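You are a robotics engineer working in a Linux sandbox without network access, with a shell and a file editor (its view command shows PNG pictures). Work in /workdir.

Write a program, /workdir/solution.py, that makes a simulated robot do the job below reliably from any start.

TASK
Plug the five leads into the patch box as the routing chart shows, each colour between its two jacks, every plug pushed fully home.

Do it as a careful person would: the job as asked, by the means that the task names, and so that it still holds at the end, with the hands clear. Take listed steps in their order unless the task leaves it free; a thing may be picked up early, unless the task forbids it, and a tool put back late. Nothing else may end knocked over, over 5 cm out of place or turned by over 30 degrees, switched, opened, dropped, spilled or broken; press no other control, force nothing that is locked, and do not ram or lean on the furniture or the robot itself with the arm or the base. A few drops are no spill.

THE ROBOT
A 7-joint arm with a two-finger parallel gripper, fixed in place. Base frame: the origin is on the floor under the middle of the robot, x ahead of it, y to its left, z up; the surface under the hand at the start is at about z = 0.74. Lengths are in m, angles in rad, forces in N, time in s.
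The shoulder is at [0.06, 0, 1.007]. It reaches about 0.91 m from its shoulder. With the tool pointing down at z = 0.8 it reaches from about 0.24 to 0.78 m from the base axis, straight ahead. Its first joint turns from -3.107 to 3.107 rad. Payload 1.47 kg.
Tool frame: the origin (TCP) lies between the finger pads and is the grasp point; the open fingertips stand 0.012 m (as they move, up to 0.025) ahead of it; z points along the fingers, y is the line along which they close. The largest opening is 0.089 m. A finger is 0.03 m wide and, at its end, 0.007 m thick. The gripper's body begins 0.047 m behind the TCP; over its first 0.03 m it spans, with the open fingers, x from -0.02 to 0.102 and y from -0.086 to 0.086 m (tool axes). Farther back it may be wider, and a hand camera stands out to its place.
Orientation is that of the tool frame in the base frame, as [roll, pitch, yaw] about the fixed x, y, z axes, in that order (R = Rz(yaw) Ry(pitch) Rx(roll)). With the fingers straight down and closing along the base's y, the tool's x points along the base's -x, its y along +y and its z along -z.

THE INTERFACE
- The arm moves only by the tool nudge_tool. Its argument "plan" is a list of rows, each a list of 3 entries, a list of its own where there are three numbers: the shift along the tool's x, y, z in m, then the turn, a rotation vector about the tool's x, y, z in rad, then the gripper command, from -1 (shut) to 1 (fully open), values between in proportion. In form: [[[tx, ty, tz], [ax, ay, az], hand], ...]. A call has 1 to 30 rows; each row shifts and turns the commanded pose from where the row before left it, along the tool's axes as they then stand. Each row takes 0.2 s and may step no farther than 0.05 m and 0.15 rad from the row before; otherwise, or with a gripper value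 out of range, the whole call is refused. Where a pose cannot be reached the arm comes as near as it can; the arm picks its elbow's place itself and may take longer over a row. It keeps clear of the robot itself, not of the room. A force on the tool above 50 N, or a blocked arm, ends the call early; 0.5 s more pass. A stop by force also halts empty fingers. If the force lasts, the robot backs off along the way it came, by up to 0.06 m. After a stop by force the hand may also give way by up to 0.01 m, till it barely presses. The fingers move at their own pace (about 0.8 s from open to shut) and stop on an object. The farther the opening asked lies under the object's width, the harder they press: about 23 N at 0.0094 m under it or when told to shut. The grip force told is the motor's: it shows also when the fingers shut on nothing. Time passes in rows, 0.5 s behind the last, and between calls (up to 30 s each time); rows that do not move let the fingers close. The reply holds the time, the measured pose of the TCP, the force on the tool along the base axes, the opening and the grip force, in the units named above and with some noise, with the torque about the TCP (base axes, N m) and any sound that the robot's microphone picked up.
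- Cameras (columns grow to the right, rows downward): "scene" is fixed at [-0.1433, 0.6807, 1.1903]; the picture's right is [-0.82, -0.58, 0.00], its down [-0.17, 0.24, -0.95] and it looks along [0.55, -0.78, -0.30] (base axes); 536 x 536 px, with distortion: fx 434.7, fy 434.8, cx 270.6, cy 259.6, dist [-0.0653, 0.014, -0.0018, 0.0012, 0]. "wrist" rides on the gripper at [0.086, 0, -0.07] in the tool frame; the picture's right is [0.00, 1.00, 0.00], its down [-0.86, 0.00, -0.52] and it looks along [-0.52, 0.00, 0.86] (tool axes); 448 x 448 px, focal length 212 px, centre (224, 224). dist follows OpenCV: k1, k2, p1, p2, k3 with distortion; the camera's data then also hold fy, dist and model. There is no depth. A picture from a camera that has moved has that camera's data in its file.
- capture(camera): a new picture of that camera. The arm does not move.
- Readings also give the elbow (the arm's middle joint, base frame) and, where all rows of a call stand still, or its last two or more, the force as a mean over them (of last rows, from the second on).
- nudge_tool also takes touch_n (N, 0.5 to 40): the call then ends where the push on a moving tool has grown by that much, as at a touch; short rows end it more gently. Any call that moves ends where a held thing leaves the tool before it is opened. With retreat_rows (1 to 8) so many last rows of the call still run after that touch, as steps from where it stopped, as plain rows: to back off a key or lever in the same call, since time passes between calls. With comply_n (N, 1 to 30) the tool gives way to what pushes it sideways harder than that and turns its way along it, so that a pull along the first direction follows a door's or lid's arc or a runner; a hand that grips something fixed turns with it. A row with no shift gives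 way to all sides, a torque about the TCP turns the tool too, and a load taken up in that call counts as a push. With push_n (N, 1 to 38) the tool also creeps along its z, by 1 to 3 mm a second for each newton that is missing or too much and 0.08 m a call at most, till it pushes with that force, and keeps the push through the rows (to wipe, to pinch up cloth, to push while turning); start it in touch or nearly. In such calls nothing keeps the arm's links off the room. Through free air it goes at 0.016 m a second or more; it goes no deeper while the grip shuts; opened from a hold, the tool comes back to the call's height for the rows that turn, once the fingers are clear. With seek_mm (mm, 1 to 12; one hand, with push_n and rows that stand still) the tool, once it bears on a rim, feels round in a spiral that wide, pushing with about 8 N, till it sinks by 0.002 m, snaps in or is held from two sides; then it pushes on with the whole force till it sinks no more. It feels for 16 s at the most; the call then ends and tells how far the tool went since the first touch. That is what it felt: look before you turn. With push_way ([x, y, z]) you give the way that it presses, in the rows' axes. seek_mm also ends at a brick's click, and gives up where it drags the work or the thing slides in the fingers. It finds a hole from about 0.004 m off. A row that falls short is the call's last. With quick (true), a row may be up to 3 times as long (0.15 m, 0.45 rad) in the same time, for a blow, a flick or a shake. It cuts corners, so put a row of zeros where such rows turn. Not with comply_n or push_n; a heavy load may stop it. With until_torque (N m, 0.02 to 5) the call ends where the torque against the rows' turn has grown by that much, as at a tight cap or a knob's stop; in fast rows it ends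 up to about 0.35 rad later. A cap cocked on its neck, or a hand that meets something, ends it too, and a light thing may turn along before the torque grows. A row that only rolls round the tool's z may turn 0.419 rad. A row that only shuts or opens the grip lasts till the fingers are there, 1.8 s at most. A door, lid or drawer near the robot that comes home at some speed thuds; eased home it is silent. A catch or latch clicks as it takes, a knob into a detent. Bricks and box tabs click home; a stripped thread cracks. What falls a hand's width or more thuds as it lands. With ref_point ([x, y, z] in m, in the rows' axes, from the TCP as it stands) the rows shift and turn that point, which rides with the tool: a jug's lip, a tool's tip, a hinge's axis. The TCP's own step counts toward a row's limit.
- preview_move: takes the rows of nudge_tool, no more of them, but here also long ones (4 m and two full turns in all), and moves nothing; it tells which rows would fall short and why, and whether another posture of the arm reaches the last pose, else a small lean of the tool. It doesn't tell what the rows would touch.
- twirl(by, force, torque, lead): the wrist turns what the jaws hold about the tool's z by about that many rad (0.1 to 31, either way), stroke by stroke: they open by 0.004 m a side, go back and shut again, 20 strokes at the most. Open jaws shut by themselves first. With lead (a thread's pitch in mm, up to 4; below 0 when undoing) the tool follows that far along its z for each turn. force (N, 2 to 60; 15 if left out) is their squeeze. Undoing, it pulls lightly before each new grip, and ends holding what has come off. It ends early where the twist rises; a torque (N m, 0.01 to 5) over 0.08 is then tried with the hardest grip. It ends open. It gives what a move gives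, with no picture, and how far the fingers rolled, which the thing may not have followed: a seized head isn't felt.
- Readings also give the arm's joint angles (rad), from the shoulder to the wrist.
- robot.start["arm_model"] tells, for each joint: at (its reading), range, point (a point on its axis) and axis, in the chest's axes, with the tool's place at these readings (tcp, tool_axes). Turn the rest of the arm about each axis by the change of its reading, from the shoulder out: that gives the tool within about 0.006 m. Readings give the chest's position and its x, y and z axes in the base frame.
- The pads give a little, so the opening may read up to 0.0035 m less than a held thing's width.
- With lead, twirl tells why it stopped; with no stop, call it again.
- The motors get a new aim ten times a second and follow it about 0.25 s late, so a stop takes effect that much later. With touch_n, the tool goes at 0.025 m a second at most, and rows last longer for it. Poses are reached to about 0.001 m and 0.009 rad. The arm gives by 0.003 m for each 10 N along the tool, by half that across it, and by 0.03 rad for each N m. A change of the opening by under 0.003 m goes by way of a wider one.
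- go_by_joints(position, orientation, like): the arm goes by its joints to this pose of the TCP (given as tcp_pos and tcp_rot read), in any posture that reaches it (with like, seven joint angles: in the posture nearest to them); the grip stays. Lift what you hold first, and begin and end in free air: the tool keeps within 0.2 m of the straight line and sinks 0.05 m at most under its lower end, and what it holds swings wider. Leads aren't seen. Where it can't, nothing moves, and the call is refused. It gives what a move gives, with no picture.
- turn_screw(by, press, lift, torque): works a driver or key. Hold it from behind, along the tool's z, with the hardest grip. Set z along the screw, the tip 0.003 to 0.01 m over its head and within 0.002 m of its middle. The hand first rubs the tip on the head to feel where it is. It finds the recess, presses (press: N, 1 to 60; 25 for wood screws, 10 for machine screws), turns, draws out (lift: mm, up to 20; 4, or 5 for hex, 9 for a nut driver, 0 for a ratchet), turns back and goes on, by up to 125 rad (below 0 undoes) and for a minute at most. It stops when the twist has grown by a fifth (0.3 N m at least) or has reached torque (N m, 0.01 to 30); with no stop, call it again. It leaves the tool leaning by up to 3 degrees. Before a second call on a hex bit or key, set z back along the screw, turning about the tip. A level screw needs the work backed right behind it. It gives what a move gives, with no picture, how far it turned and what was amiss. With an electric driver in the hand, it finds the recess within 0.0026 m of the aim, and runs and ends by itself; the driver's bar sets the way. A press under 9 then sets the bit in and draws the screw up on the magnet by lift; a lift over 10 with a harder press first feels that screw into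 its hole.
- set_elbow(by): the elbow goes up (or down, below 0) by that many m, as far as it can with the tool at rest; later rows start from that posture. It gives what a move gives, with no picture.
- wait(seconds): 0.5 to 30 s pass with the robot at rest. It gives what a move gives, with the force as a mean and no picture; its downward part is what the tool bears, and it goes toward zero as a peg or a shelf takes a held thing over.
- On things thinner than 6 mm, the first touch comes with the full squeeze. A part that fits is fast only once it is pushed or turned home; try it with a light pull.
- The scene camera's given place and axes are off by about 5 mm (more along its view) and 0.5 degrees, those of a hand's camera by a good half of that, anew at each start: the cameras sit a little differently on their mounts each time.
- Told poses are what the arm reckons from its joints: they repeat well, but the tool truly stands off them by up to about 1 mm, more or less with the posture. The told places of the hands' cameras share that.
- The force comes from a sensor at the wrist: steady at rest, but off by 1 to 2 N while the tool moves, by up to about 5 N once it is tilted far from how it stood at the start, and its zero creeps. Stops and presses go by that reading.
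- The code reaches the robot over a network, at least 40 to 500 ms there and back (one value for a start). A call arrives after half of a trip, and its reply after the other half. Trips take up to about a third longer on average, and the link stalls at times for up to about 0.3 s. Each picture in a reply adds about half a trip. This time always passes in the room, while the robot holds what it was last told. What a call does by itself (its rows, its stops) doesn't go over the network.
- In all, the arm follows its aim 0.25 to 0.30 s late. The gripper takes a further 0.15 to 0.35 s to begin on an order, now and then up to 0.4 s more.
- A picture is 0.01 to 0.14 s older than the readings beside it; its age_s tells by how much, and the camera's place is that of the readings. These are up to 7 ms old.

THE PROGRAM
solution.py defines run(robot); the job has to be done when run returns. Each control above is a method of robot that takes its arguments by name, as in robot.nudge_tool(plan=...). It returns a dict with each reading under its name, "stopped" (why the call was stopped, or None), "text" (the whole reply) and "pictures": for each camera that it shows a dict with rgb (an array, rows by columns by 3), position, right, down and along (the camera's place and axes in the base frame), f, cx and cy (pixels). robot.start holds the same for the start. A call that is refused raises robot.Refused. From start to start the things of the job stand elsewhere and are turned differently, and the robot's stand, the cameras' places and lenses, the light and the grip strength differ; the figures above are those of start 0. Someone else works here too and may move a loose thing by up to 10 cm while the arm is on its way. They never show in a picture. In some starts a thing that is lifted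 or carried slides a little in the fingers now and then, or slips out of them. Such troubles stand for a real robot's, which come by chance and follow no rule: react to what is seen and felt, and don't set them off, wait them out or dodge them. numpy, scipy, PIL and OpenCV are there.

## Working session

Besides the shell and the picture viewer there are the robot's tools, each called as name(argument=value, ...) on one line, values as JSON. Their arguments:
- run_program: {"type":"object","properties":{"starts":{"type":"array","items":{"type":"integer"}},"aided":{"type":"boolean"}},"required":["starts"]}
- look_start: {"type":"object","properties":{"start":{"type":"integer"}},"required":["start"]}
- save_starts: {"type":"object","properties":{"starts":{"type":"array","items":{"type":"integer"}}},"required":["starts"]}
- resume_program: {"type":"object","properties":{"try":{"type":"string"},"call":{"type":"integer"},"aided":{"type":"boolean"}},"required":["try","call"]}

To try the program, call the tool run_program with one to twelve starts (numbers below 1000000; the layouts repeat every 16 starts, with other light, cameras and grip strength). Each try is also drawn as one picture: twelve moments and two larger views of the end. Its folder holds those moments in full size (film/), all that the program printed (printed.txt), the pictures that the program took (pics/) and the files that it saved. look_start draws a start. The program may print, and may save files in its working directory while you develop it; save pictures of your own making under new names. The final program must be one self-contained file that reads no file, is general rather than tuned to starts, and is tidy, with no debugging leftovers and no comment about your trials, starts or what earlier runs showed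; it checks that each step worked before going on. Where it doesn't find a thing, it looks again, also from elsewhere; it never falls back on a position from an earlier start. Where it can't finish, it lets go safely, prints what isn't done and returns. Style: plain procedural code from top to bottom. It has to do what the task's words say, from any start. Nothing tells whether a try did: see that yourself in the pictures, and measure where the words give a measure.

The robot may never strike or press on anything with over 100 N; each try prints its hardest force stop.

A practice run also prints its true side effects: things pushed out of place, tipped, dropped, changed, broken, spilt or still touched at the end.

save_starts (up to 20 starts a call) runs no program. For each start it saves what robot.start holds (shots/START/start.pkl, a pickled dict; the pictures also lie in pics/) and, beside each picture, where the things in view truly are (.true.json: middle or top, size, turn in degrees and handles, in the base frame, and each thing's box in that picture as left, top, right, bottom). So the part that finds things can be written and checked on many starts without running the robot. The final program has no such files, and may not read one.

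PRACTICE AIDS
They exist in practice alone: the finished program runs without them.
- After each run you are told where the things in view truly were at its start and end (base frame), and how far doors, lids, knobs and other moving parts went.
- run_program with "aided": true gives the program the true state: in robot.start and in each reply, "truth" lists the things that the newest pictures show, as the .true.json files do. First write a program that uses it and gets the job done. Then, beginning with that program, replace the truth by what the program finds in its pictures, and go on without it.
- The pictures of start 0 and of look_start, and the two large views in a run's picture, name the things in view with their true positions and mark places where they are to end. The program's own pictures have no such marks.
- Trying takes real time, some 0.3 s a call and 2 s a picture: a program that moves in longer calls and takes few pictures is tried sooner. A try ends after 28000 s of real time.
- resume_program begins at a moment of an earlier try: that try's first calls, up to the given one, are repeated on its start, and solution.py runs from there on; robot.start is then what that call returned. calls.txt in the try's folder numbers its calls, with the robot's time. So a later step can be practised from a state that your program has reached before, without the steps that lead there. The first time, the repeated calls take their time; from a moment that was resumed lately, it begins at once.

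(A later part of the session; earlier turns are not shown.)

```bash
cd /workdir; ls; ls dev runs; wc -l dev/*.py; cat dev/head.py dev/motion.py
```

```text
dev
pics
runs
shots
solution.py
start0
v
dev:
ba1.py
base0.py
col.py
consts.py
geo.py
head.py
load.py
mont.py
motion.py
survey.py
t1.py
t2.py
tail_survey.py
vision.py

runs:
002_start8
003_start2
004_start2
005_start2
006_start2
007_start102
007_start104
007_start105
007_start107
007_start109
007_start110
007_start96
007_start99
   28 dev/ba1.py
   50 dev/base0.py
   25 dev/col.py
   15 dev/consts.py
   33 dev/geo.py
   58 dev/head.py
   19 dev/load.py
   15 dev/mont.py
  142 dev/motion.py
  148 dev/survey.py
   24 dev/t1.py
   34 dev/t2.py
   24 dev/tail_survey.py
  333 dev/vision.py
  948 total
"""Plugs the five leads into the patch box as the routing chart shows.

The robot finds the desk, the box and the chart with its wrist camera. It then takes the leads one
by one: it lifts a lead clear by one plug, lays the other plug down beside the box, pushes the held
plug into its lower jack, and fetches the laid plug for the upper jack.
"""
from types import SimpleNamespace

import cv2
import numpy as np
from scipy.optimize import least_squares
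from scipy.spatial.transform import Rotation

# The robot. The hand is a set of balls (x, y, z, radius) in the tool frame.
UP = np.array([0.0, 0.0, 1.0])
SHOULDER = np.array([0.06, 0.0, 1.007])
WRIST_REACH, WRIST_BACK, WRIST_UP, LEAST_RADIUS = 0.635, 0.076, 0.247, 0.2
FULL_OPENING, PLUG_OPENING = 0.089, 0.028
FINGERTIP, CAMERA_BACK, FINGER_ROW = 0.025, 0.086, 246
FINGER_BALLS = np.array([[-0.01, 0.003, 0.019, 0.006], [0.01, 0.003, 0.019, 0.006],
                         [0, 0.005, -0.002, 0.015], [0, 0.02, -0.03, 0.017]])
BODY_BALLS = np.array([[0, -0.045, -0.065, 0.022], [0, 0.045, -0.065, 0.022], [0, 0, -0.075, 0.03],
                       [0, -0.02, -0.11, 0.048], [0, 0.02, -0.11, 0.048], [0.086, 0, -0.075, 0.022],
                       [0, 0, -0.18, 0.05], [0, 0, -0.26, 0.06]])
MOUNT_DOUBT = np.array([0.003, 0.003, 0.008, 0.006, 0.006, 0.006])

# The desk: its rough height and the part of the room that is searched.
ROUGH_TABLE = 0.74
AREA_X, AREA_Y = (0.10, 0.95), (-0.65, 0.65)

# Colours, as shifts of (log red/green, log blue/green) from the wood's.
COLOURS = ("red", "orange", "yellow", "green", "blue")
TINTS = {"red": (0.58, 0.18), "orange": (0.34, -0.25), "yellow": (0.0, -0.52), "green": (-0.54, -0.19),
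         "blue": (-0.38, 0.64), "grey": (-0.13, 0.18)}
TINT_FLOOR = {"blue": 0.58}

# The patch box. A jack is (tier, column): tier 0 is the lower one, column 0 the leftmost.
BOX_HALF_WIDTH, BOX_DEPTH, JACK_PITCH = 0.178, 0.2, 0.048
TIER_FRONT, TIER_TOP, JACK_HEIGHT = (0.0, 0.08), (0.052, 0.104), (0.026, 0.078)
BOX_BLOCKS = [((front, -BOX_HALF_WIDTH, 0), (BOX_DEPTH, BOX_HALF_WIDTH, top)) for front, top in zip(TIER_FRONT, TIER_TOP)]
JACKS = [(tier, column) for tier in (0, 1) for column in range(7)]
NUT_CELL = 0.0004

# The chart: its sheet's corners, clockwise from the top left, and its dots as shares of the sheet.
SHEET = np.array([[0.057, 0.21, 0.279], [0.057, -0.21, 0.279], [-0.062, -0.21, 0.071], [-0.062, 0.21, 0.071]])
DOT_ROWS, DOT_COLUMNS = (0.764, 0.324), 0.095 + 0.135 * np.arange(7)
CHART_BLOCKS = [((-0.09, -0.16, 0), (0.09, 0.16, 0.01)), ((-0.06, -0.16, 0), (0.09, 0.16, 0.08))] + [
    ((-0.065 + 0.02 * k, -0.21, 0.068 + 0.035 * k), (-0.035 + 0.02 * k, 0.21, 0.105 + 0.035 * k)) for k in range(6)]

# A lead. A plug's pose is (x, y, z of its barrel's middle, heading, rise).
BARREL_LENGTH, BARREL_RADIUS, TIP_AHEAD, PIN_LENGTH = 0.034, 0.0065, 0.053, 0.030
CABLE_LENGTH, HANG_LENGTH, HANG_BACK = 0.40, 0.493, 0.065
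GRIP_BACK, GRIP_ABOVE = 0.002, 0.0197
PLUG_SCORE = 0.45


class Stuck(Exception):
    """The job cannot go on."""


# ---------------------------------------------------------------- geometry

def wrap(angle):
    return (angle + np.pi) % (2 * np.pi) - np.pi


def ahead(heading):
    return np.stack([np.cos(heading), np.sin(heading), np.zeros_like(heading)], axis=-1)


def polar(point):
    x, y = point[..., 0] - SHOULDER[0], point[..., 1] - SHOULDER[1]
    return np.hypot(x, y), np.arctan2(y, x)


def frame_axes(thing):
    """Columns: into the thing, to its left, up."""
    return np.column_stack([ahead(thing.heading), ahead(thing.heading + np.pi / 2), UP])


def from_frame(thing, local):
    return thing.origin + np.asarray(local) @ frame_axes(thing).T


def to_frame(thing, points):
    return (points - thing.origin) @ frame_axes(thing)


def block_gap(thing, blocks, points):
    """The distance of each point from the nearest of a thing's blocks."""
    local = to_frame(thing, points)
    return np.min([np.linalg.norm(local - np.clip(local, low, high), axis=-1) for low, high in blocks], axis=0)


def tool_axes(heading, pitch=0.0):
    """Fingers down, the camera looking along heading; pitch swings the fingers forward."""
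    return Rotation.from_euler("ZY", [heading, -pitch]).as_matrix() @ np.diag([-1.0, 1.0, -1.0])


def farthest(height):
    """How far from the first joint's axis the upright tool reaches at a height."""
    return WRIST_BACK + np.sqrt(max(WRIST_REACH ** 2 - (height + WRIST_UP - SHOULDER[2]) ** 2, 0.02))


def within_reach(point):
    radius, bearing = polar(point)
    return point + (np.clip(radius, LEAST_RADIUS, farthest(point[2])) - radius) * ahead(bearing)


def clearance(job, pos, axes):
    """The gap that the hand would leave to the box, the chart and the wall."""
    finger = FINGER_BALLS + [0, max(job.opening, 2 * BARREL_RADIUS) / 2, 0, 0]
    balls = np.vstack([finger, finger * [1, -1, 1, 1], BODY_BALLS])
    centres = pos + balls[:, :3] @ axes.T
    gaps = [centres[:, 1] - job.wall]
    gaps += [block_gap(thing, blocks, centres) for thing, blocks in ((job.box, BOX_BLOCKS), (job.chart, CHART_BLOCKS)) if thing]
    return float(np.min(np.array(gaps) - balls[:, 3]))


# ---------------------------------------------------------------- moving

def measured(job):
    return np.array(job.reading["tcp_pos"]), Rotation.from_euler("xyz", job.reading["tcp_rot"]).as_matrix()


def wound_heading(job):
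    """The tool's heading, counting the whole turn that the last joint may have made."""
    guess = np.pi + polar(job.pos)[1] - job.reading["joint angles"][6]
    return guess + wrap(np.arctan2(-job.axes[0, 1], job.axes[1, 1]) - guess)


def winding(job, target, heading):
    """The same heading, give or take a whole turn, such that the last joint gets there."""
    radius, bearing = polar(target)
    start = wound_heading(job)
    nearest, elbow_help = start + wrap(heading - start), 0.3 if radius < 0.48 else 0.0
    return nearest if -elbow_help < nearest - bearing < 2 * np.pi + elbow_help else bearing + (heading - bearing) % (2 * np.pi)


def send(job, poses, **options):
    """Runs the tool through (position, axes) poses; tells whether it got through unstopped."""
    hand = float(np.clip(2 * job.opening / FULL_OPENING - 1, -1, 1))
    for first in range(0, len(poses), 30):
        plan = []
        for pos, axes in poses[first:first + 30]:
            turn = Rotation.from_matrix(job.axes.T @ axes).as_rotvec()
            plan.append([(job.axes.T @ (pos - job.pos)).tolist(), turn.tolist(), hand])
            job.pos, job.axes = pos, axes
        job.reading = job.robot.nudge_tool(plan=plan, **options)
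        job.heard += "snap" in job.reading["text"].partition("heard")[2]
        if job.reading["stopped"] or "push_n" in options:
            job.pos, job.axes = measured(job)
            return not job.reading["stopped"]
    return True


def arc(start, target, headings, pitch, step):
    """Poses that swing round the robot's base from a (position, axes) pose, easing in and out."""
    (r0, a0), (r1, a1) = polar(start[0]), polar(target)
    lean = Rotation.from_matrix(tool_axes(headings[0], pitch).T @ start[1]).as_rotvec()
    length = np.linalg.norm([r1 - r0, max(r0, r1) * (a1 - a0), target[2] - start[0][2]])
    rows = int(max(length / step, (abs(headings[1] - headings[0]) + np.linalg.norm(lean)) / 0.14)) + 1
    speeds = np.r_[0.5, np.ones(rows - 1), 0.5, 0.1]
    poses = []
    for t in np.cumsum(speeds) / speeds.sum():
        pos = SHOULDER + (r0 + t * (r1 - r0)) * ahead(a0 + t * (a1 - a0))
        pos[2] = start[0][2] + t * (target[2] - start[0][2])
        axes = tool_axes(headings[0] + t * (headings[1] - headings[0]), pitch)
        poses.append((pos, axes @ Rotation.from_rotvec((1 - t) * lean).as_matrix()))
    return poses


def travel(job, target, heading, pitch=0.0, step=0.045):
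    """Goes through free air to a pose, by a higher way where the direct one comes near something."""
    target = np.asarray(target, float)
    first, last = wound_heading(job), winding(job, target, heading)
    start = (job.pos, job.axes)
    margin = min(0.02, clearance(job, *start) - 0.002, clearance(job, target, tool_axes(last, pitch)) - 0.002)
    ways = [arc(start, target, (first, last), pitch, step)]
    for height in job.table + np.array([0.17, 0.24, 0.34]):
        over_start, over_end = (within_reach(np.append(end[:2], max(end[2], height))) for end in (job.pos, target))
        rise = arc(start, over_start, (first, first), 0.0, step)
        cross = arc(rise[-1], over_end, (first, last), 0.0, step)
        ways.append(rise + cross + arc(cross[-1], target, (last, last), pitch, step))
    for poses in ways:
        if all(clearance(job, *pose) > margin for pose in poses):
            send(job, poses)
            return np.linalg.norm(measured(job)[0] - target) < 0.01
    return False


def slide(job, target, step=0.03, **options):
    """Moves the tool along a straight line without turning it."""
    rows = int(np.linalg.norm(target - job.pos) / step) + 1
    return send(job, [(job.pos + (target - job.pos) * (i + 1) / rows, job.axes) for i in range(rows)], **options)


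def set_opening(job, opening):
    job.opening = opening
    send(job, [(job.pos, job.axes)])
```

```bash
cd /workdir; cat dev/vision.py
```

```text
# ---------------------------------------------------------------- pictures

def chroma(rgb):
    logs = np.log(cv2.GaussianBlur(rgb.astype(np.float32), (0, 0), 0.6) + 6)
    return np.dstack([logs[..., 0] - logs[..., 1], logs[..., 2] - logs[..., 1]])


def remount(view, mount):
    """The view with the camera shifted and turned on its mount, in the camera's own axes."""
    told = np.column_stack([view.told[name] for name in ("right", "down", "along")])
    moved = SimpleNamespace(**vars(view))
    moved.position = view.told["position"] + told @ mount[:3]
    moved.axes = told @ Rotation.from_rotvec(mount[3:]).as_matrix()
    return moved


def make_view(picture, mount, wood):
    rgb = np.asarray(picture["rgb"])
    view = SimpleNamespace(told=picture, rgb=rgb, f=picture["f"], centre=np.array([picture["cx"], picture["cy"]]) - 0.5,
                           light=np.log(rgb.astype(np.float32).mean(axis=2) + 6), chroma=chroma(rgb))
    view = remount(view, mount)
    view.wood = wood_chroma(view) if wood is None else wood
    view.tints = {name: share(view, name) for name in TINTS}
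    return view


def look(job):
    return make_view(job.robot.capture(camera="wrist")["pictures"]["wrist"], job.mount, job.wood)


def project(view, points):
    local = (points - view.position) @ view.axes
    return view.centre + view.f * local[..., :2] / np.maximum(local[..., 2:], 1e-3)


def ray(view, pixel):
    way = view.axes @ np.append((np.asarray(pixel) - view.centre) / view.f, 1.0)
    return way / np.linalg.norm(way)


def sample(view, image, points, outside=0.0):
    """The picture's values at points of the room, given as rows by columns by 3."""
    pixels = project(view, points).astype(np.float32)
    return cv2.remap(image, pixels[..., 0], pixels[..., 1], cv2.INTER_LINEAR, borderValue=float(outside))


def above_fingers(image):
    clear = image.astype(np.float32)
    clear[FINGER_ROW:] = 0
    return clear


def ground(height, cell):
    """A level grid over the work area: x grows with the row, y with the column."""
    x, y = np.meshgrid(np.arange(*AREA_X, cell), np.arange(*AREA_Y, cell), indexing="ij")
    return np.dstack([x, y, np.full_like(x, height)])


def wood_chroma(view):
    """The commonest warm colour at the table's height; all other colours are judged against it."""
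    seen = sample(view, above_fingers(view.chroma), ground(ROUGH_TABLE, 0.005)).reshape(-1, 2)
    warmth = seen[:, 0] - seen[:, 1]
    return np.median(seen[warmth >= 0.75 * np.percentile(warmth, 97)], axis=0)


def share(view, name):
    """How far each pixel's colour has gone from the wood's toward a named colour, 0 to 1."""
    goal, floor = np.array(TINTS[name]), TINT_FLOOR.get(name, 0.0)
    size = np.linalg.norm(goal)
    shift = view.chroma - view.wood
    along = shift @ goal / size
    aside = np.abs(shift[..., 0] * goal[1] - shift[..., 1] * goal[0]) / size
    gate = np.clip((0.06 + 0.42 * along - aside) / 0.06, 0, 1)
    return (np.clip((along / size - floor) / (1 - floor) / 0.78, 0, 1) * gate).astype(np.float32)


def bare_wood(view):
    return above_fingers(np.linalg.norm(cv2.GaussianBlur(view.chroma, (0, 0), 1.2) - view.wood, axis=2) < 0.1)


# ---------------------------------------------------------------- the patch box

def jack_local(jack):
    """A jack's mouth in the box's frame, whose origin is the foot of the middle of its front."""
    tier, column = jack
    return np.array([TIER_FRONT[tier], (3 - column) * JACK_PITCH, JACK_HEIGHT[tier]])


def surface_height(box, points):
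    """How high the table or the box's decks reach under the points."""
    local = to_frame(box, points)
    inside = (np.abs(local[..., 1]) < BOX_HALF_WIDTH) & (local[..., 0] > 0) & (local[..., 0] < BOX_DEPTH)
    return box.origin[2] + inside * np.where(local[..., 0] > TIER_FRONT[1], TIER_TOP[1], TIER_TOP[0])


def spot_box(view, table):
    """Finds the box from above by its two grey decks, each with a white label strip; also gives a score."""
    cell = 0.004
    grey = above_fingers(view.tints["grey"])
    around = cv2.morphologyEx(view.light, cv2.MORPH_OPEN, np.ones((25, 25), np.uint8))
    white = grey * np.clip((view.light - around - 0.25) / 0.3, 0, 1)
    wood = bare_wood(view)
    grids = [ground(table + top, cell) for top in TIER_TOP]
    maps = [[sample(view, image, grid) for image in (white, grey - white - wood)] for grid in grids]
    dx, dy = np.mgrid[-70:71, -70:71] * cell
    best = (0.0, None)
    for heading in np.radians(np.arange(-60, 61, 2)):
        depth = dx * np.cos(heading) + dy * np.sin(heading)
        wide = np.abs(dy * np.cos(heading) - dx * np.sin(heading)) < BOX_HALF_WIDTH
        score = 0
        for (strips, decks), front, back in zip(maps, TIER_FRONT, (TIER_FRONT[1], BOX_DEPTH)):
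            for image, near, far in ((strips, front + 0.003, front + 0.022), (decks, front + 0.026, back)):
                kernel = (wide & (depth > near) & (depth < far)).astype(np.float32)
                score = score + cv2.filter2D(image, -1, kernel / kernel.sum() / 4, borderType=cv2.BORDER_CONSTANT)
        peak = np.unravel_index(np.argmax(score), score.shape)
        if score[peak] > best[0]:
            best = (score[peak], SimpleNamespace(origin=np.append(grids[0][peak][:2], table), heading=heading))
    return best[1], best[0]


def nut_template():
    y, x = np.mgrid[-76:77, -76:77] * NUT_CELL / 3
    flats = np.max([np.abs(x * np.sin(a) + y * np.cos(a)) for a in (0, np.pi / 3, -np.pi / 3)], axis=0)
    nut = np.where(np.hypot(x, y) < 0.0036, -0.8, flats < 0.0075).astype(np.float32)
    return cv2.GaussianBlur(cv2.resize(nut, (51, 51), interpolation=cv2.INTER_AREA), (0, 0), 1.5)


def find_nuts(view, box, reach):
    """The pixels of the jacks' hex nuts that show within reach of where they are expected."""
    template, span = nut_template(), int(reach / NUT_CELL)
    rows, columns = np.mgrid[-span - 25:span + 26, -span - 25:span + 26] * NUT_CELL
    patch = np.dstack([np.zeros_like(rows), columns, rows])
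    found = []
    for jack in JACKS:
        face = sample(view, view.light, from_frame(box, jack_local(jack) + patch), view.light.mean())
        fit = cv2.matchTemplate(np.exp(face), template, cv2.TM_CCOEFF_NORMED)
        i, j = np.unravel_index(np.argmax(fit), fit.shape)
        if fit[i, j] > 0.72 and 0 < min(i, j) and max(i, j) < 2 * span:
            di, dj = (0.5 * (a - c) / (a - 2 * b + c - 1e-9) for a, b, c in (fit[i - 1:i + 2, j], fit[i, j - 1:j + 2]))
            offset = np.array([0, j + dj - span, i + di - span]) * NUT_CELL
            found.append((jack, project(view, from_frame(box, jack_local(jack) + offset))))
    return found


def fit_box(views, box, mount, mount_doubt, reach):
    """Fits the box's place and the camera's mount to the nuts seen; also tells how many agree."""
    def unpack(x):
        return SimpleNamespace(origin=np.append(x[:2], box.origin[2]), heading=x[2]), x[3:]

    def misses(x, sightings):
        guess, shift = unpack(x)
        return np.vstack([project(remount(view, shift), from_frame(guess, [jack_local(jack) for jack, _ in nuts]))
                          - [pixel for _, pixel in nuts] for view, nuts in sightings])

    def cost(x, sightings):
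        return np.concatenate([misses(x, sightings).ravel(), 0.3 * (x - prior) / doubt])

    x = prior = np.concatenate([box.origin[:2], [box.heading], mount])
    doubt = np.concatenate([[reach, reach, 4 * reach], mount_doubt])
    for radius in (reach, 0.004):
        guess, shift = unpack(x)
        sightings = [(view, find_nuts(remount(view, shift), guess, radius)) for view in views]
        sightings = [(view, nuts) for view, nuts in sightings if nuts]
        if not sightings:
            return box, mount, 0
        x = least_squares(cost, x, args=(sightings,), loss="soft_l1", f_scale=0.5, x_scale=doubt).x
    return *unpack(x), int(np.sum(np.linalg.norm(misses(x, sightings), axis=1) < 1.2))


# ---------------------------------------------------------------- the chart

def sheet_corners(view):
    """Bright four-sided patches in the picture, which shows the room upside down."""
    blue = cv2.GaussianBlur(view.rgb[..., 2], (0, 0), 0.8)
    for level in np.percentile(blue, 99.5) * np.arange(0.9, 0.45, -0.05):
        for outline in cv2.findContours((blue > level).astype(np.uint8), cv2.RETR_EXTERNAL, cv2.CHAIN_APPROX_NONE)[0]:
            hull = cv2.convexHull(outline)
            if cv2.contourArea(outline) < 3000 or len(hull) < 4:
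                continue
            corners = cv2.approxPolyN(hull, 4).reshape(-1, 2).astype(np.float32)
            if len(corners) == 4 and cv2.contourArea(outline) > 0.85 * cv2.contourArea(corners):
                rows = corners[np.argsort(-corners[:, 1])]
                yield np.vstack([rows[:2][np.argsort(-rows[:2, 0])], rows[2:][np.argsort(rows[2:, 0])]])


def read_chart(view, table):
    """The chart's place and, for each colour, its lower and upper jack; None if it cannot be read."""
    def place(x):
        return SimpleNamespace(origin=np.array([x[0], x[1], table]), heading=x[2])

    for corners in sheet_corners(view):
        sight = ray(view, corners.mean(axis=0))
        guess = [*(view.position + 0.5 * sight)[:2], np.arctan2(sight[1], sight[0])]
        fit = least_squares(lambda x: (project(view, from_frame(place(x), SHEET)) - corners).ravel(), guess)
        if np.abs(fit.fun).max() > 5:
            continue
        unit = cv2.getPerspectiveTransform(np.float32([[0, 0], [1, 0], [1, 1], [0, 1]]), corners)
        dots = cv2.perspectiveTransform(np.float32([[(x, y) for x in DOT_COLUMNS] for y in DOT_ROWS]), unit)
        marks = {colour: cv2.remap(cv2.blur(view.tints[colour], (3, 3)), dots[..., 0], dots[..., 1], cv2.INTER_LINEAR) > 0.45
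                 for colour in COLOURS}
        if all((mark.sum(axis=1) == 1).all() for mark in marks.values()) and sum(marks.values()).max() == 1:
            return place(fit.x), {colour: [(tier, int(mark[tier].argmax())) for tier in (0, 1)] for colour, mark in marks.items()}
    return None


# ---------------------------------------------------------------- plugs

def plug_score(view, colour, middles, ways):
    """How well plugs with these barrel middles, pointing these ways, match the picture; about 1 at best."""
    middles, ways = middles[:, None], ways[:, None]
    side = np.cross(ways, view.position - middles)
    side /= np.linalg.norm(side, axis=2, keepdims=True)
    front = np.cross(side, ways)

    def mean(image, lengths, radius, angles):
        s, a = (grid.reshape(1, -1, 1) for grid in np.meshgrid(lengths, np.radians(angles)))
        points = middles + s * ways + radius * (np.cos(a) * front + np.sin(a) * side)
        return sample(view, image, points).mean(axis=1)

    tint, grey = view.tints[colour], view.tints["grey"]
    half = BARREL_LENGTH / 2
    barrel, arc = np.linspace(-half + 0.003, half - 0.003, 7), [-35, 0, 35]
    boot, collar = np.linspace(-half - 0.009, -half - 0.004, 3), [half + 0.0015, half + 0.003]
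    pin = np.linspace(half + 0.009, TIP_AHEAD - 0.004, 5)
    inside = 0.4 * mean(tint, barrel, BARREL_RADIUS, [-55, -20, 20, 55]) + 0.3 * mean(tint, barrel, BARREL_RADIUS - 0.001, [-90, 90])
    inside += 0.3 * mean(tint, [-half + 0.001, half - 0.0012], BARREL_RADIUS, arc)
    beyond = 0.4 * mean(tint, barrel, BARREL_RADIUS + 0.0015, [-90, 90]) + 0.15 * mean(tint, [half + 0.0012], BARREL_RADIUS, arc)
    beyond += 0.15 * mean(tint, boot, 0.003, arc)
    metal = 0.5 * mean(grey, pin, 0.003, [-20, 20]) + 0.5 * mean(grey, boot, 0.003, arc)
    contrast = mean(view.light, collar, BARREL_RADIUS, arc) - mean(view.light, boot, 0.003, arc)
    return 0.7 * (inside - beyond) + 0.15 * metal + 0.15 * np.clip(contrast / 0.6, -1, 1)


def pointing(poses):
    heading, rise = poses[..., 3], poses[..., 4]
    return np.stack([np.cos(heading) * np.cos(rise), np.sin(heading) * np.cos(rise), np.sin(rise)], axis=-1)


def fit_plug(views, colour, starts, spread):
    """The best pose (x, y, z of the barrel's middle, heading, rise) near the starts, and its score."""
    def scores(poses):
        return np.mean([plug_score(view, colour, poses[:, :3], pointing(poses)) for view in views], axis=0)

    random = np.random.default_rng(0)
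    poses = np.asarray(starts, float)
    for shrink in 0.72 ** np.arange(11):
        elite = poses[np.argsort(-scores(poses))[:10]]
        steps = random.normal(size=(160, 5)) * spread * shrink
        poses = np.vstack([elite, elite[random.integers(len(elite), size=160)] + steps])
    values = scores(poses)
    return poses[np.argmax(values)], float(values.max())


def resting_point(view, pixel, box):
    """Where the barrel of a plug seen at the pixel lies, if it rests on a deck or on the table."""
    way = ray(view, pixel)
    for top in (TIER_TOP[1], TIER_TOP[0], 0.0):
        level = box.origin[2] + top
        point = view.position + way * (level + BARREL_RADIUS - view.position[2]) / min(way[2], -0.05)
        if surface_height(box, point) >= level - 1e-6:
            return point
    return point


def seated_pose(box, jack):
    middle = from_frame(box, jack_local(jack) - [TIP_AHEAD - PIN_LENGTH, 0, 0])
    return np.array([*middle, box.heading, 0.0])


def loose_tint(job, view, colour):
    """A colour's share of each pixel, leaving out the chart and the plugs that are in their jacks."""
    tint = view.tints[colour].copy()
    sheet = from_frame(job.chart, SHEET)
    patch = sheet[0] + np.array([(a * (sheet[1] - sheet[0]) + b * (sheet[3] - sheet[0]))
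                                 for a in np.linspace(0, 1, 15) for b in np.linspace(0, 1, 9)])
    patches = [patch[(patch - view.position) @ view.axes[:, 2] > 0.03]]
    for jack in job.routing[colour]:
        if jack in job.filled:
            corners = [(x, y, z) for x in (-0.043, 0) for y in (-0.009, 0.009) for z in (-0.009, 0.009)]
            patches.append(from_frame(job.box, jack_local(jack) + corners))
    for points in patches:
        if len(points) > 2 and np.all((points - view.position) @ view.axes[:, 2] > 0.02):
            cv2.fillConvexPoly(tint, cv2.convexHull(project(view, points).astype(np.int32)), 0)
    return tint


def find_plugs(job, view, colour):
    """The poses of the loose plugs of a colour that lie in the picture, each with a score, the best first."""
    thickness = cv2.distanceTransform((loose_tint(job, view, colour) > 0.55).astype(np.uint8), cv2.DIST_L2, 5)
    plugs = []
    for _ in range(14):
        row, column = np.unravel_index(np.argmax(thickness), thickness.shape)
        if thickness[row, column] < 1.9:
            break
        point = resting_point(view, (column, row), job.box)
        scale = view.f / max((point - view.position) @ view.axes[:, 2], 0.03)
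        thick = thickness[row, column] / scale
        cv2.circle(thickness, (int(column), int(row)), int(0.013 * scale) + 2, 0, -1)
        known = any(np.linalg.norm(pose[:3] - point) < 0.018 for pose, _ in plugs)
        if known or not 0.0033 < thick < 0.014 or polar(point)[0] > 0.85 or point[0] < AREA_X[0]:
            continue
        starts = [[*(point + shift * ahead(heading)), heading, 0]
                  for heading in np.radians(np.arange(0, 360, 10)) for shift in np.linspace(-0.012, 0.012, 7)]
        pose, score = fit_plug([view], colour, starts, [0.002, 0.002, 0, 0.1, 0])
        if score > PLUG_SCORE and all(np.linalg.norm(pose[:3] - other[:3]) > 0.011 for other, _ in plugs):
            plugs.append((pose, score))
    return sorted(plugs, key=lambda plug: -plug[1])


def crossings(job, view):
    """For each (lower, upper) pair of colours, how clearly the upper lead cuts through the lower one's line."""
    cell = 0.0015
    grid = ground(job.table + 0.004, cell)
    sharp = (grid - view.position) @ view.axes[:, 2] < 0.42
    maps = {colour: sharp * sample(view, above_fingers(loose_tint(job, view, colour)), grid) for colour in COLOURS}
    found = {}
    for lower, line in maps.items():
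        spots = np.argwhere(sum(maps.values()) - line > 0.3).astype(np.float32)
        if not len(spots):
            continue
        bridged = np.zeros(len(spots))
        for angle in np.radians(np.arange(0, 180, 10)):
            places = spots[:, None] + np.arange(-15, 16)[:, None] * np.float32([np.cos(angle), np.sin(angle)])
            along = cv2.remap(line, places[..., 1].astype(np.float32), places[..., 0].astype(np.float32), cv2.INTER_LINEAR)
            for gap in (3, 6, 9):
                sides = np.minimum(along[:, 9 - gap:16 - gap].mean(axis=1), along[:, 15 + gap:22 + gap].mean(axis=1))
                bridged = np.maximum(bridged, sides - along[:, 14:17].mean(axis=1))
        for upper in COLOURS:
            if upper != lower:
                found[lower, upper] = float(np.minimum(bridged, maps[upper][tuple(spots.astype(int).T)]).max())
    return found
```

```bash
cd /workdir; cat dev/survey.py dev/tail_survey.py dev/load.py dev/mont.py
```

```text
# ---------------------------------------------------------------- getting to know the desk

def look_down_at(job, point, height, heading):
    """A picture from a height over the table, with the point well clear of the fingers; None if out of reach."""
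    for lift in np.arange(0, 0.25, 0.03):
        rise = height + lift
        target = within_reach(np.append(point[:2], job.table + rise) + (CAMERA_BACK - 0.25 * (rise + 0.07)) * ahead(heading))
        if clearance(job, target, tool_axes(heading)) > 0.02 and travel(job, target, heading):
            return look(job)
    return None


def note_desk(job, view):
    """Adds the bare wood in a view to the desk's outline; the wall stands at the desk's right end."""
    grid = ground(job.table, 0.01)
    wood = cv2.morphologyEx((sample(view, bare_wood(view), grid) > 0.5).astype(np.uint8), cv2.MORPH_OPEN, np.ones((3, 3)))
    _, labels, stats, _ = cv2.connectedComponentsWithStats(wood)
    seen = grid[(labels > 0) & (stats[labels, cv2.CC_STAT_AREA] > 60)][:, :2]
    if len(seen):
        job.desk = cv2.convexHull(np.vstack([job.desk, seen]).astype(np.float32)).reshape(-1, 2)
        job.wall = float(job.desk[:, 1].min())
    return grid, wood


def locate_box(job):
    """Looks down on the desk, from further places if need be, till the whole box shows; returns that view."""
    places = [(0.36, -0.06, 0.15), (0.34, 0.1, 0.2), (0.42, -0.05, 0.25), (0.3, -0.1, 0.0), (0.33, 0.22, 0.1)]
    best = (None, 0.0, None)
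    for x, y, pitch in places:
        place = np.array([x, y, job.table + 0.48])
        travel(job, place, polar(place)[1] + 0.3, pitch)
        view = look(job)
        job.wood = view.wood
        note_desk(job, view)
        best = max(best, (*spot_box(view, job.table), view), key=lambda found: found[1])
        if best[1] > 0.68:
            break
    if best[1] < 0.45:
        raise Stuck("the patch box was not found")
    job.box = best[0]
    return best[2]


def locate_chart(job):
    for x, y, turn, pitch in [(0.42, -0.04, 0.3, 0.55), (0.34, -0.1, 0.5, 0.6), (0.4, 0.0, 0.1, 0.75),
                              (0.36, 0.1, 0.15, 0.6), (0.4, -0.15, 0.4, 0.45), (0.3, 0.0, 0.3, 0.5)]:
        place = np.array([x, y, job.table + 0.43])
        travel(job, place, polar(place)[1] + turn, pitch)
        reading = read_chart(look(job), job.table)
        if reading:
            job.chart, routing = reading
            job.routing = job.routing or routing
            return
    raise Stuck("the routing chart could not be read")


def feel_table(job, view):
    """Touches a bare spot of the desk with the shut fingers, for its height."""
    grid, wood = note_desk(job, view)
    room = cv2.distanceTransform(wood, cv2.DIST_L2, 5) * 0.01
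    radius, bearing = polar(grid)
    worth = np.minimum(room, 0.06) + np.minimum(block_gap(job.box, BOX_BLOCKS, grid), 0.08) - 0.03 * np.abs(bearing)
    worth[(radius < 0.23) | (radius > 0.5)] = -1
    spot = grid[np.unravel_index(np.argmax(worth), worth.shape)]
    job.opening = 0.0
    if not travel(job, spot + 0.16 * UP, polar(spot)[1] + 0.3):
        raise Stuck("the desk is out of reach")
    slide(job, spot + (FINGERTIP + 0.02) * UP, step=0.02)
    if slide(job, spot + (FINGERTIP - 0.02) * UP, step=0.003, touch_n=3):
        raise Stuck("the desk was not felt")
    job.table = job.box.origin[2] = job.chart.origin[2] = measured(job)[0][2] - FINGERTIP
    slide(job, job.pos + 0.11 * UP)


def measure_box(job):
    """Fits the box's place and the camera's mount to close views of the jacks."""
    job.opening = FULL_OPENING
    views = []
    for number, (depth, left, height, turn) in enumerate([
            (-0.03, 0.0, 0.15, 0.5), (-0.05, -0.06, 0.125, 0.25), (-0.04, -0.14, 0.13, 0.0), (0.0, -0.15, 0.15, 1.0),
            (-0.04, -0.08, 0.14, 0.7), (-0.06, -0.1, 0.17, 0.2)]):
        place = within_reach(from_frame(job.box, [depth, left, height]))
        if travel(job, place, max(job.box.heading + turn, polar(place)[1])):
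            views.append(look(job))
        if number >= 3 and views:
            box, mount, agreeing = fit_box(views, job.box, job.mount, MOUNT_DOUBT, 0.018)
            if agreeing >= 12:
                job.box, job.mount = box, mount
                return True
    return False


def note_plugs(job, view, colours):
    """Brings the list of loose plugs up to date with what a view shows."""
    for colour in colours:
        seen = [pose for pose, _ in find_plugs(job, view, colour)]
        unseen = [pose for pose in job.loose[colour] if not in_plain_view(view, pose[:3])
                  and all(np.linalg.norm(pose[:3] - other[:3]) > 0.025 for other in seen)]
        job.loose[colour] = (seen + unseen)[:sum(jack not in job.filled for jack in job.routing[colour])]


def in_plain_view(view, point):
    column, row = project(view, point)
    return 25 < column < view.rgb.shape[1] - 25 and 20 < row < FINGER_ROW - 10


def search(job, colours, further=False):
    """Looks over the desk till all loose plugs of these colours are known, and notes which lead lies on which."""
    places = [(0.29, -0.22), (0.45, -0.22), (0.61, -0.22), (0.52, 0.05), (0.32, 0.05), (0.3, 0.3), (0.52, 0.33)]
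    job.opening = PLUG_OPENING
    for colour in colours:
        job.loose[colour] = []
    job.crossed = {}
    for number, place in enumerate(np.array(places)):
        view = look_down_at(job, place, 0.34 if further else 0.25, polar(place)[1] + (1.5 if further else 0.5))
        if view:
            note_desk(job, view)
            note_plugs(job, view, COLOURS)
            for pair, clearness in crossings(job, view).items():
                job.crossed[pair] = max(job.crossed.get(pair, 0.0), clearness)
        missing = [colour for colour in colours
                   if len(job.loose[colour]) < sum(jack not in job.filled for jack in job.routing[colour])]
        if not missing and (number >= 2 or len(colours) == 1):
            return


def get_bearings(job):
    """Finds the desk, the box and the chart, and reads the routing."""
    for _ in range(3):
        view = locate_box(job)
        locate_chart(job)
        if not job.felt:
            feel_table(job, view)
            job.felt = True
        if measure_box(job):
            return
    raise Stuck("the jacks were not found")


def new_job(robot):
    job = SimpleNamespace(robot=robot, reading=robot.start, opening=FULL_OPENING, heard=0, mount=np.zeros(6), wood=None,
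                          table=ROUGH_TABLE, felt=False, desk=np.zeros((0, 2)), wall=AREA_Y[0], box=None, chart=None,
                          routing={}, filled=set(), laid=set(), crossed={}, loose={colour: [] for colour in COLOURS},
                          setbacks=dict.fromkeys(COLOURS, 0))
    job.pos, job.axes = measured(job)
    return job


import pickle
def run(robot):
    job = new_job(robot)
    log = []
    cap = robot.capture
    class R:
        start = robot.start
        def capture(self, camera):
            r = cap(camera=camera); log.append({'pic': r['pictures'][camera], 'truth': r.get('truth'), 'mount': job.mount, 'reading': {k: v for k, v in job.reading.items() if k not in ('pictures', 'truth')}}); return r
        def nudge_tool(self, **kw):
            r = robot.nudge_tool(**kw)
            if r['stopped']: out.write('stop %s %s\n' % (r['tcp_pos'], r['stopped'][:120]))
            return r
    job.robot = R(); out = open('out.txt', 'w')
    try:
        get_bearings(job)
        out.write('t %.0f table %.4f box %s %.3f chart %s mount %s wall %.2f front %.2f\n%s\n' % (job.reading['time'], job.table, np.round(job.box.origin, 4), job.box.heading, np.round(job.chart.origin, 3), np.round(job.mount * 1e3, 1), job.wall, job.desk[:, 0].min(), job.routing))
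        search(job, COLOURS)
        out.write('t %.0f %s %s\n' % (job.reading['time'], {c: len(v) for c, v in job.loose.items()}, {k: round(v, 2) for k, v in job.crossed.items() if v > 0.12}))
    finally:
        job.robot = None; job.reading = None
        pickle.dump((log, job), open('log.pkl', 'wb')); out.close()
import pickle, glob, json, time, sys, os
sys.path.insert(0,'/workdir/dev')
for f in ['head','motion','vision','survey','work']:
    if os.path.exists(f'/workdir/dev/{f}.py'): exec(open(f'/workdir/dev/{f}.py').read())
from mont import mont
def tbox(T):
    for t in T:
        if t['name']=='patch box':
            h=np.radians(t['yaw']+90); return SimpleNamespace(origin=np.append(np.array(t['centre'])[:2]-0.1*ahead(h)[:2],0.74),heading=h)
def tplugs(T, col):
    out = []
    lead = [t for t in T if t['name'] == col + ' lead']
    for t in T:
        if t['name'] == col + ' plug':
            c = np.array(t['centre']); d = None
            if lead:
                cs = np.array(lead[0]['corners']); k = np.argmin(np.abs(np.linalg.norm(cs - c, axis=1) - 0.039)); d = c - cs[k]; d /= np.linalg.norm(d)
            out.append((c, d))
    return out
import sys,cv2,numpy as np
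def mont(files,out,cols=3,scale=1.0,crop=None,label=True):
    ims=[]
    for f in files:
        im=cv2.imread(f) if isinstance(f,str) else f
        if crop: im=im[crop[1]:crop[3],crop[0]:crop[2]]
        im=cv2.resize(im,None,fx=scale,fy=scale,interpolation=cv2.INTER_CUBIC if scale>=1 else cv2.INTER_AREA)
        if isinstance(f,str) and label: cv2.putText(im,f.split('/')[-1][:-4],(3,14),0,0.45,(255,255,255),1)
        ims.append(im)
    h=max(i.shape[0] for i in ims);w=max(i.shape[1] for i in ims)
    ims=[cv2.copyMakeBorder(i,0,h-i.shape[0],0,w-i.shape[1],0) for i in ims]
    while len(ims)%cols: ims.append(ims[0]*0)
    cv2.imwrite(out,np.vstack([np.hstack(ims[r:r+cols]) for r in range(0,len(ims),cols)]))
if __name__=='__main__':
    mont(sys.argv[4:],sys.argv[1],int(sys.argv[2]),float(sys.argv[3]))
```

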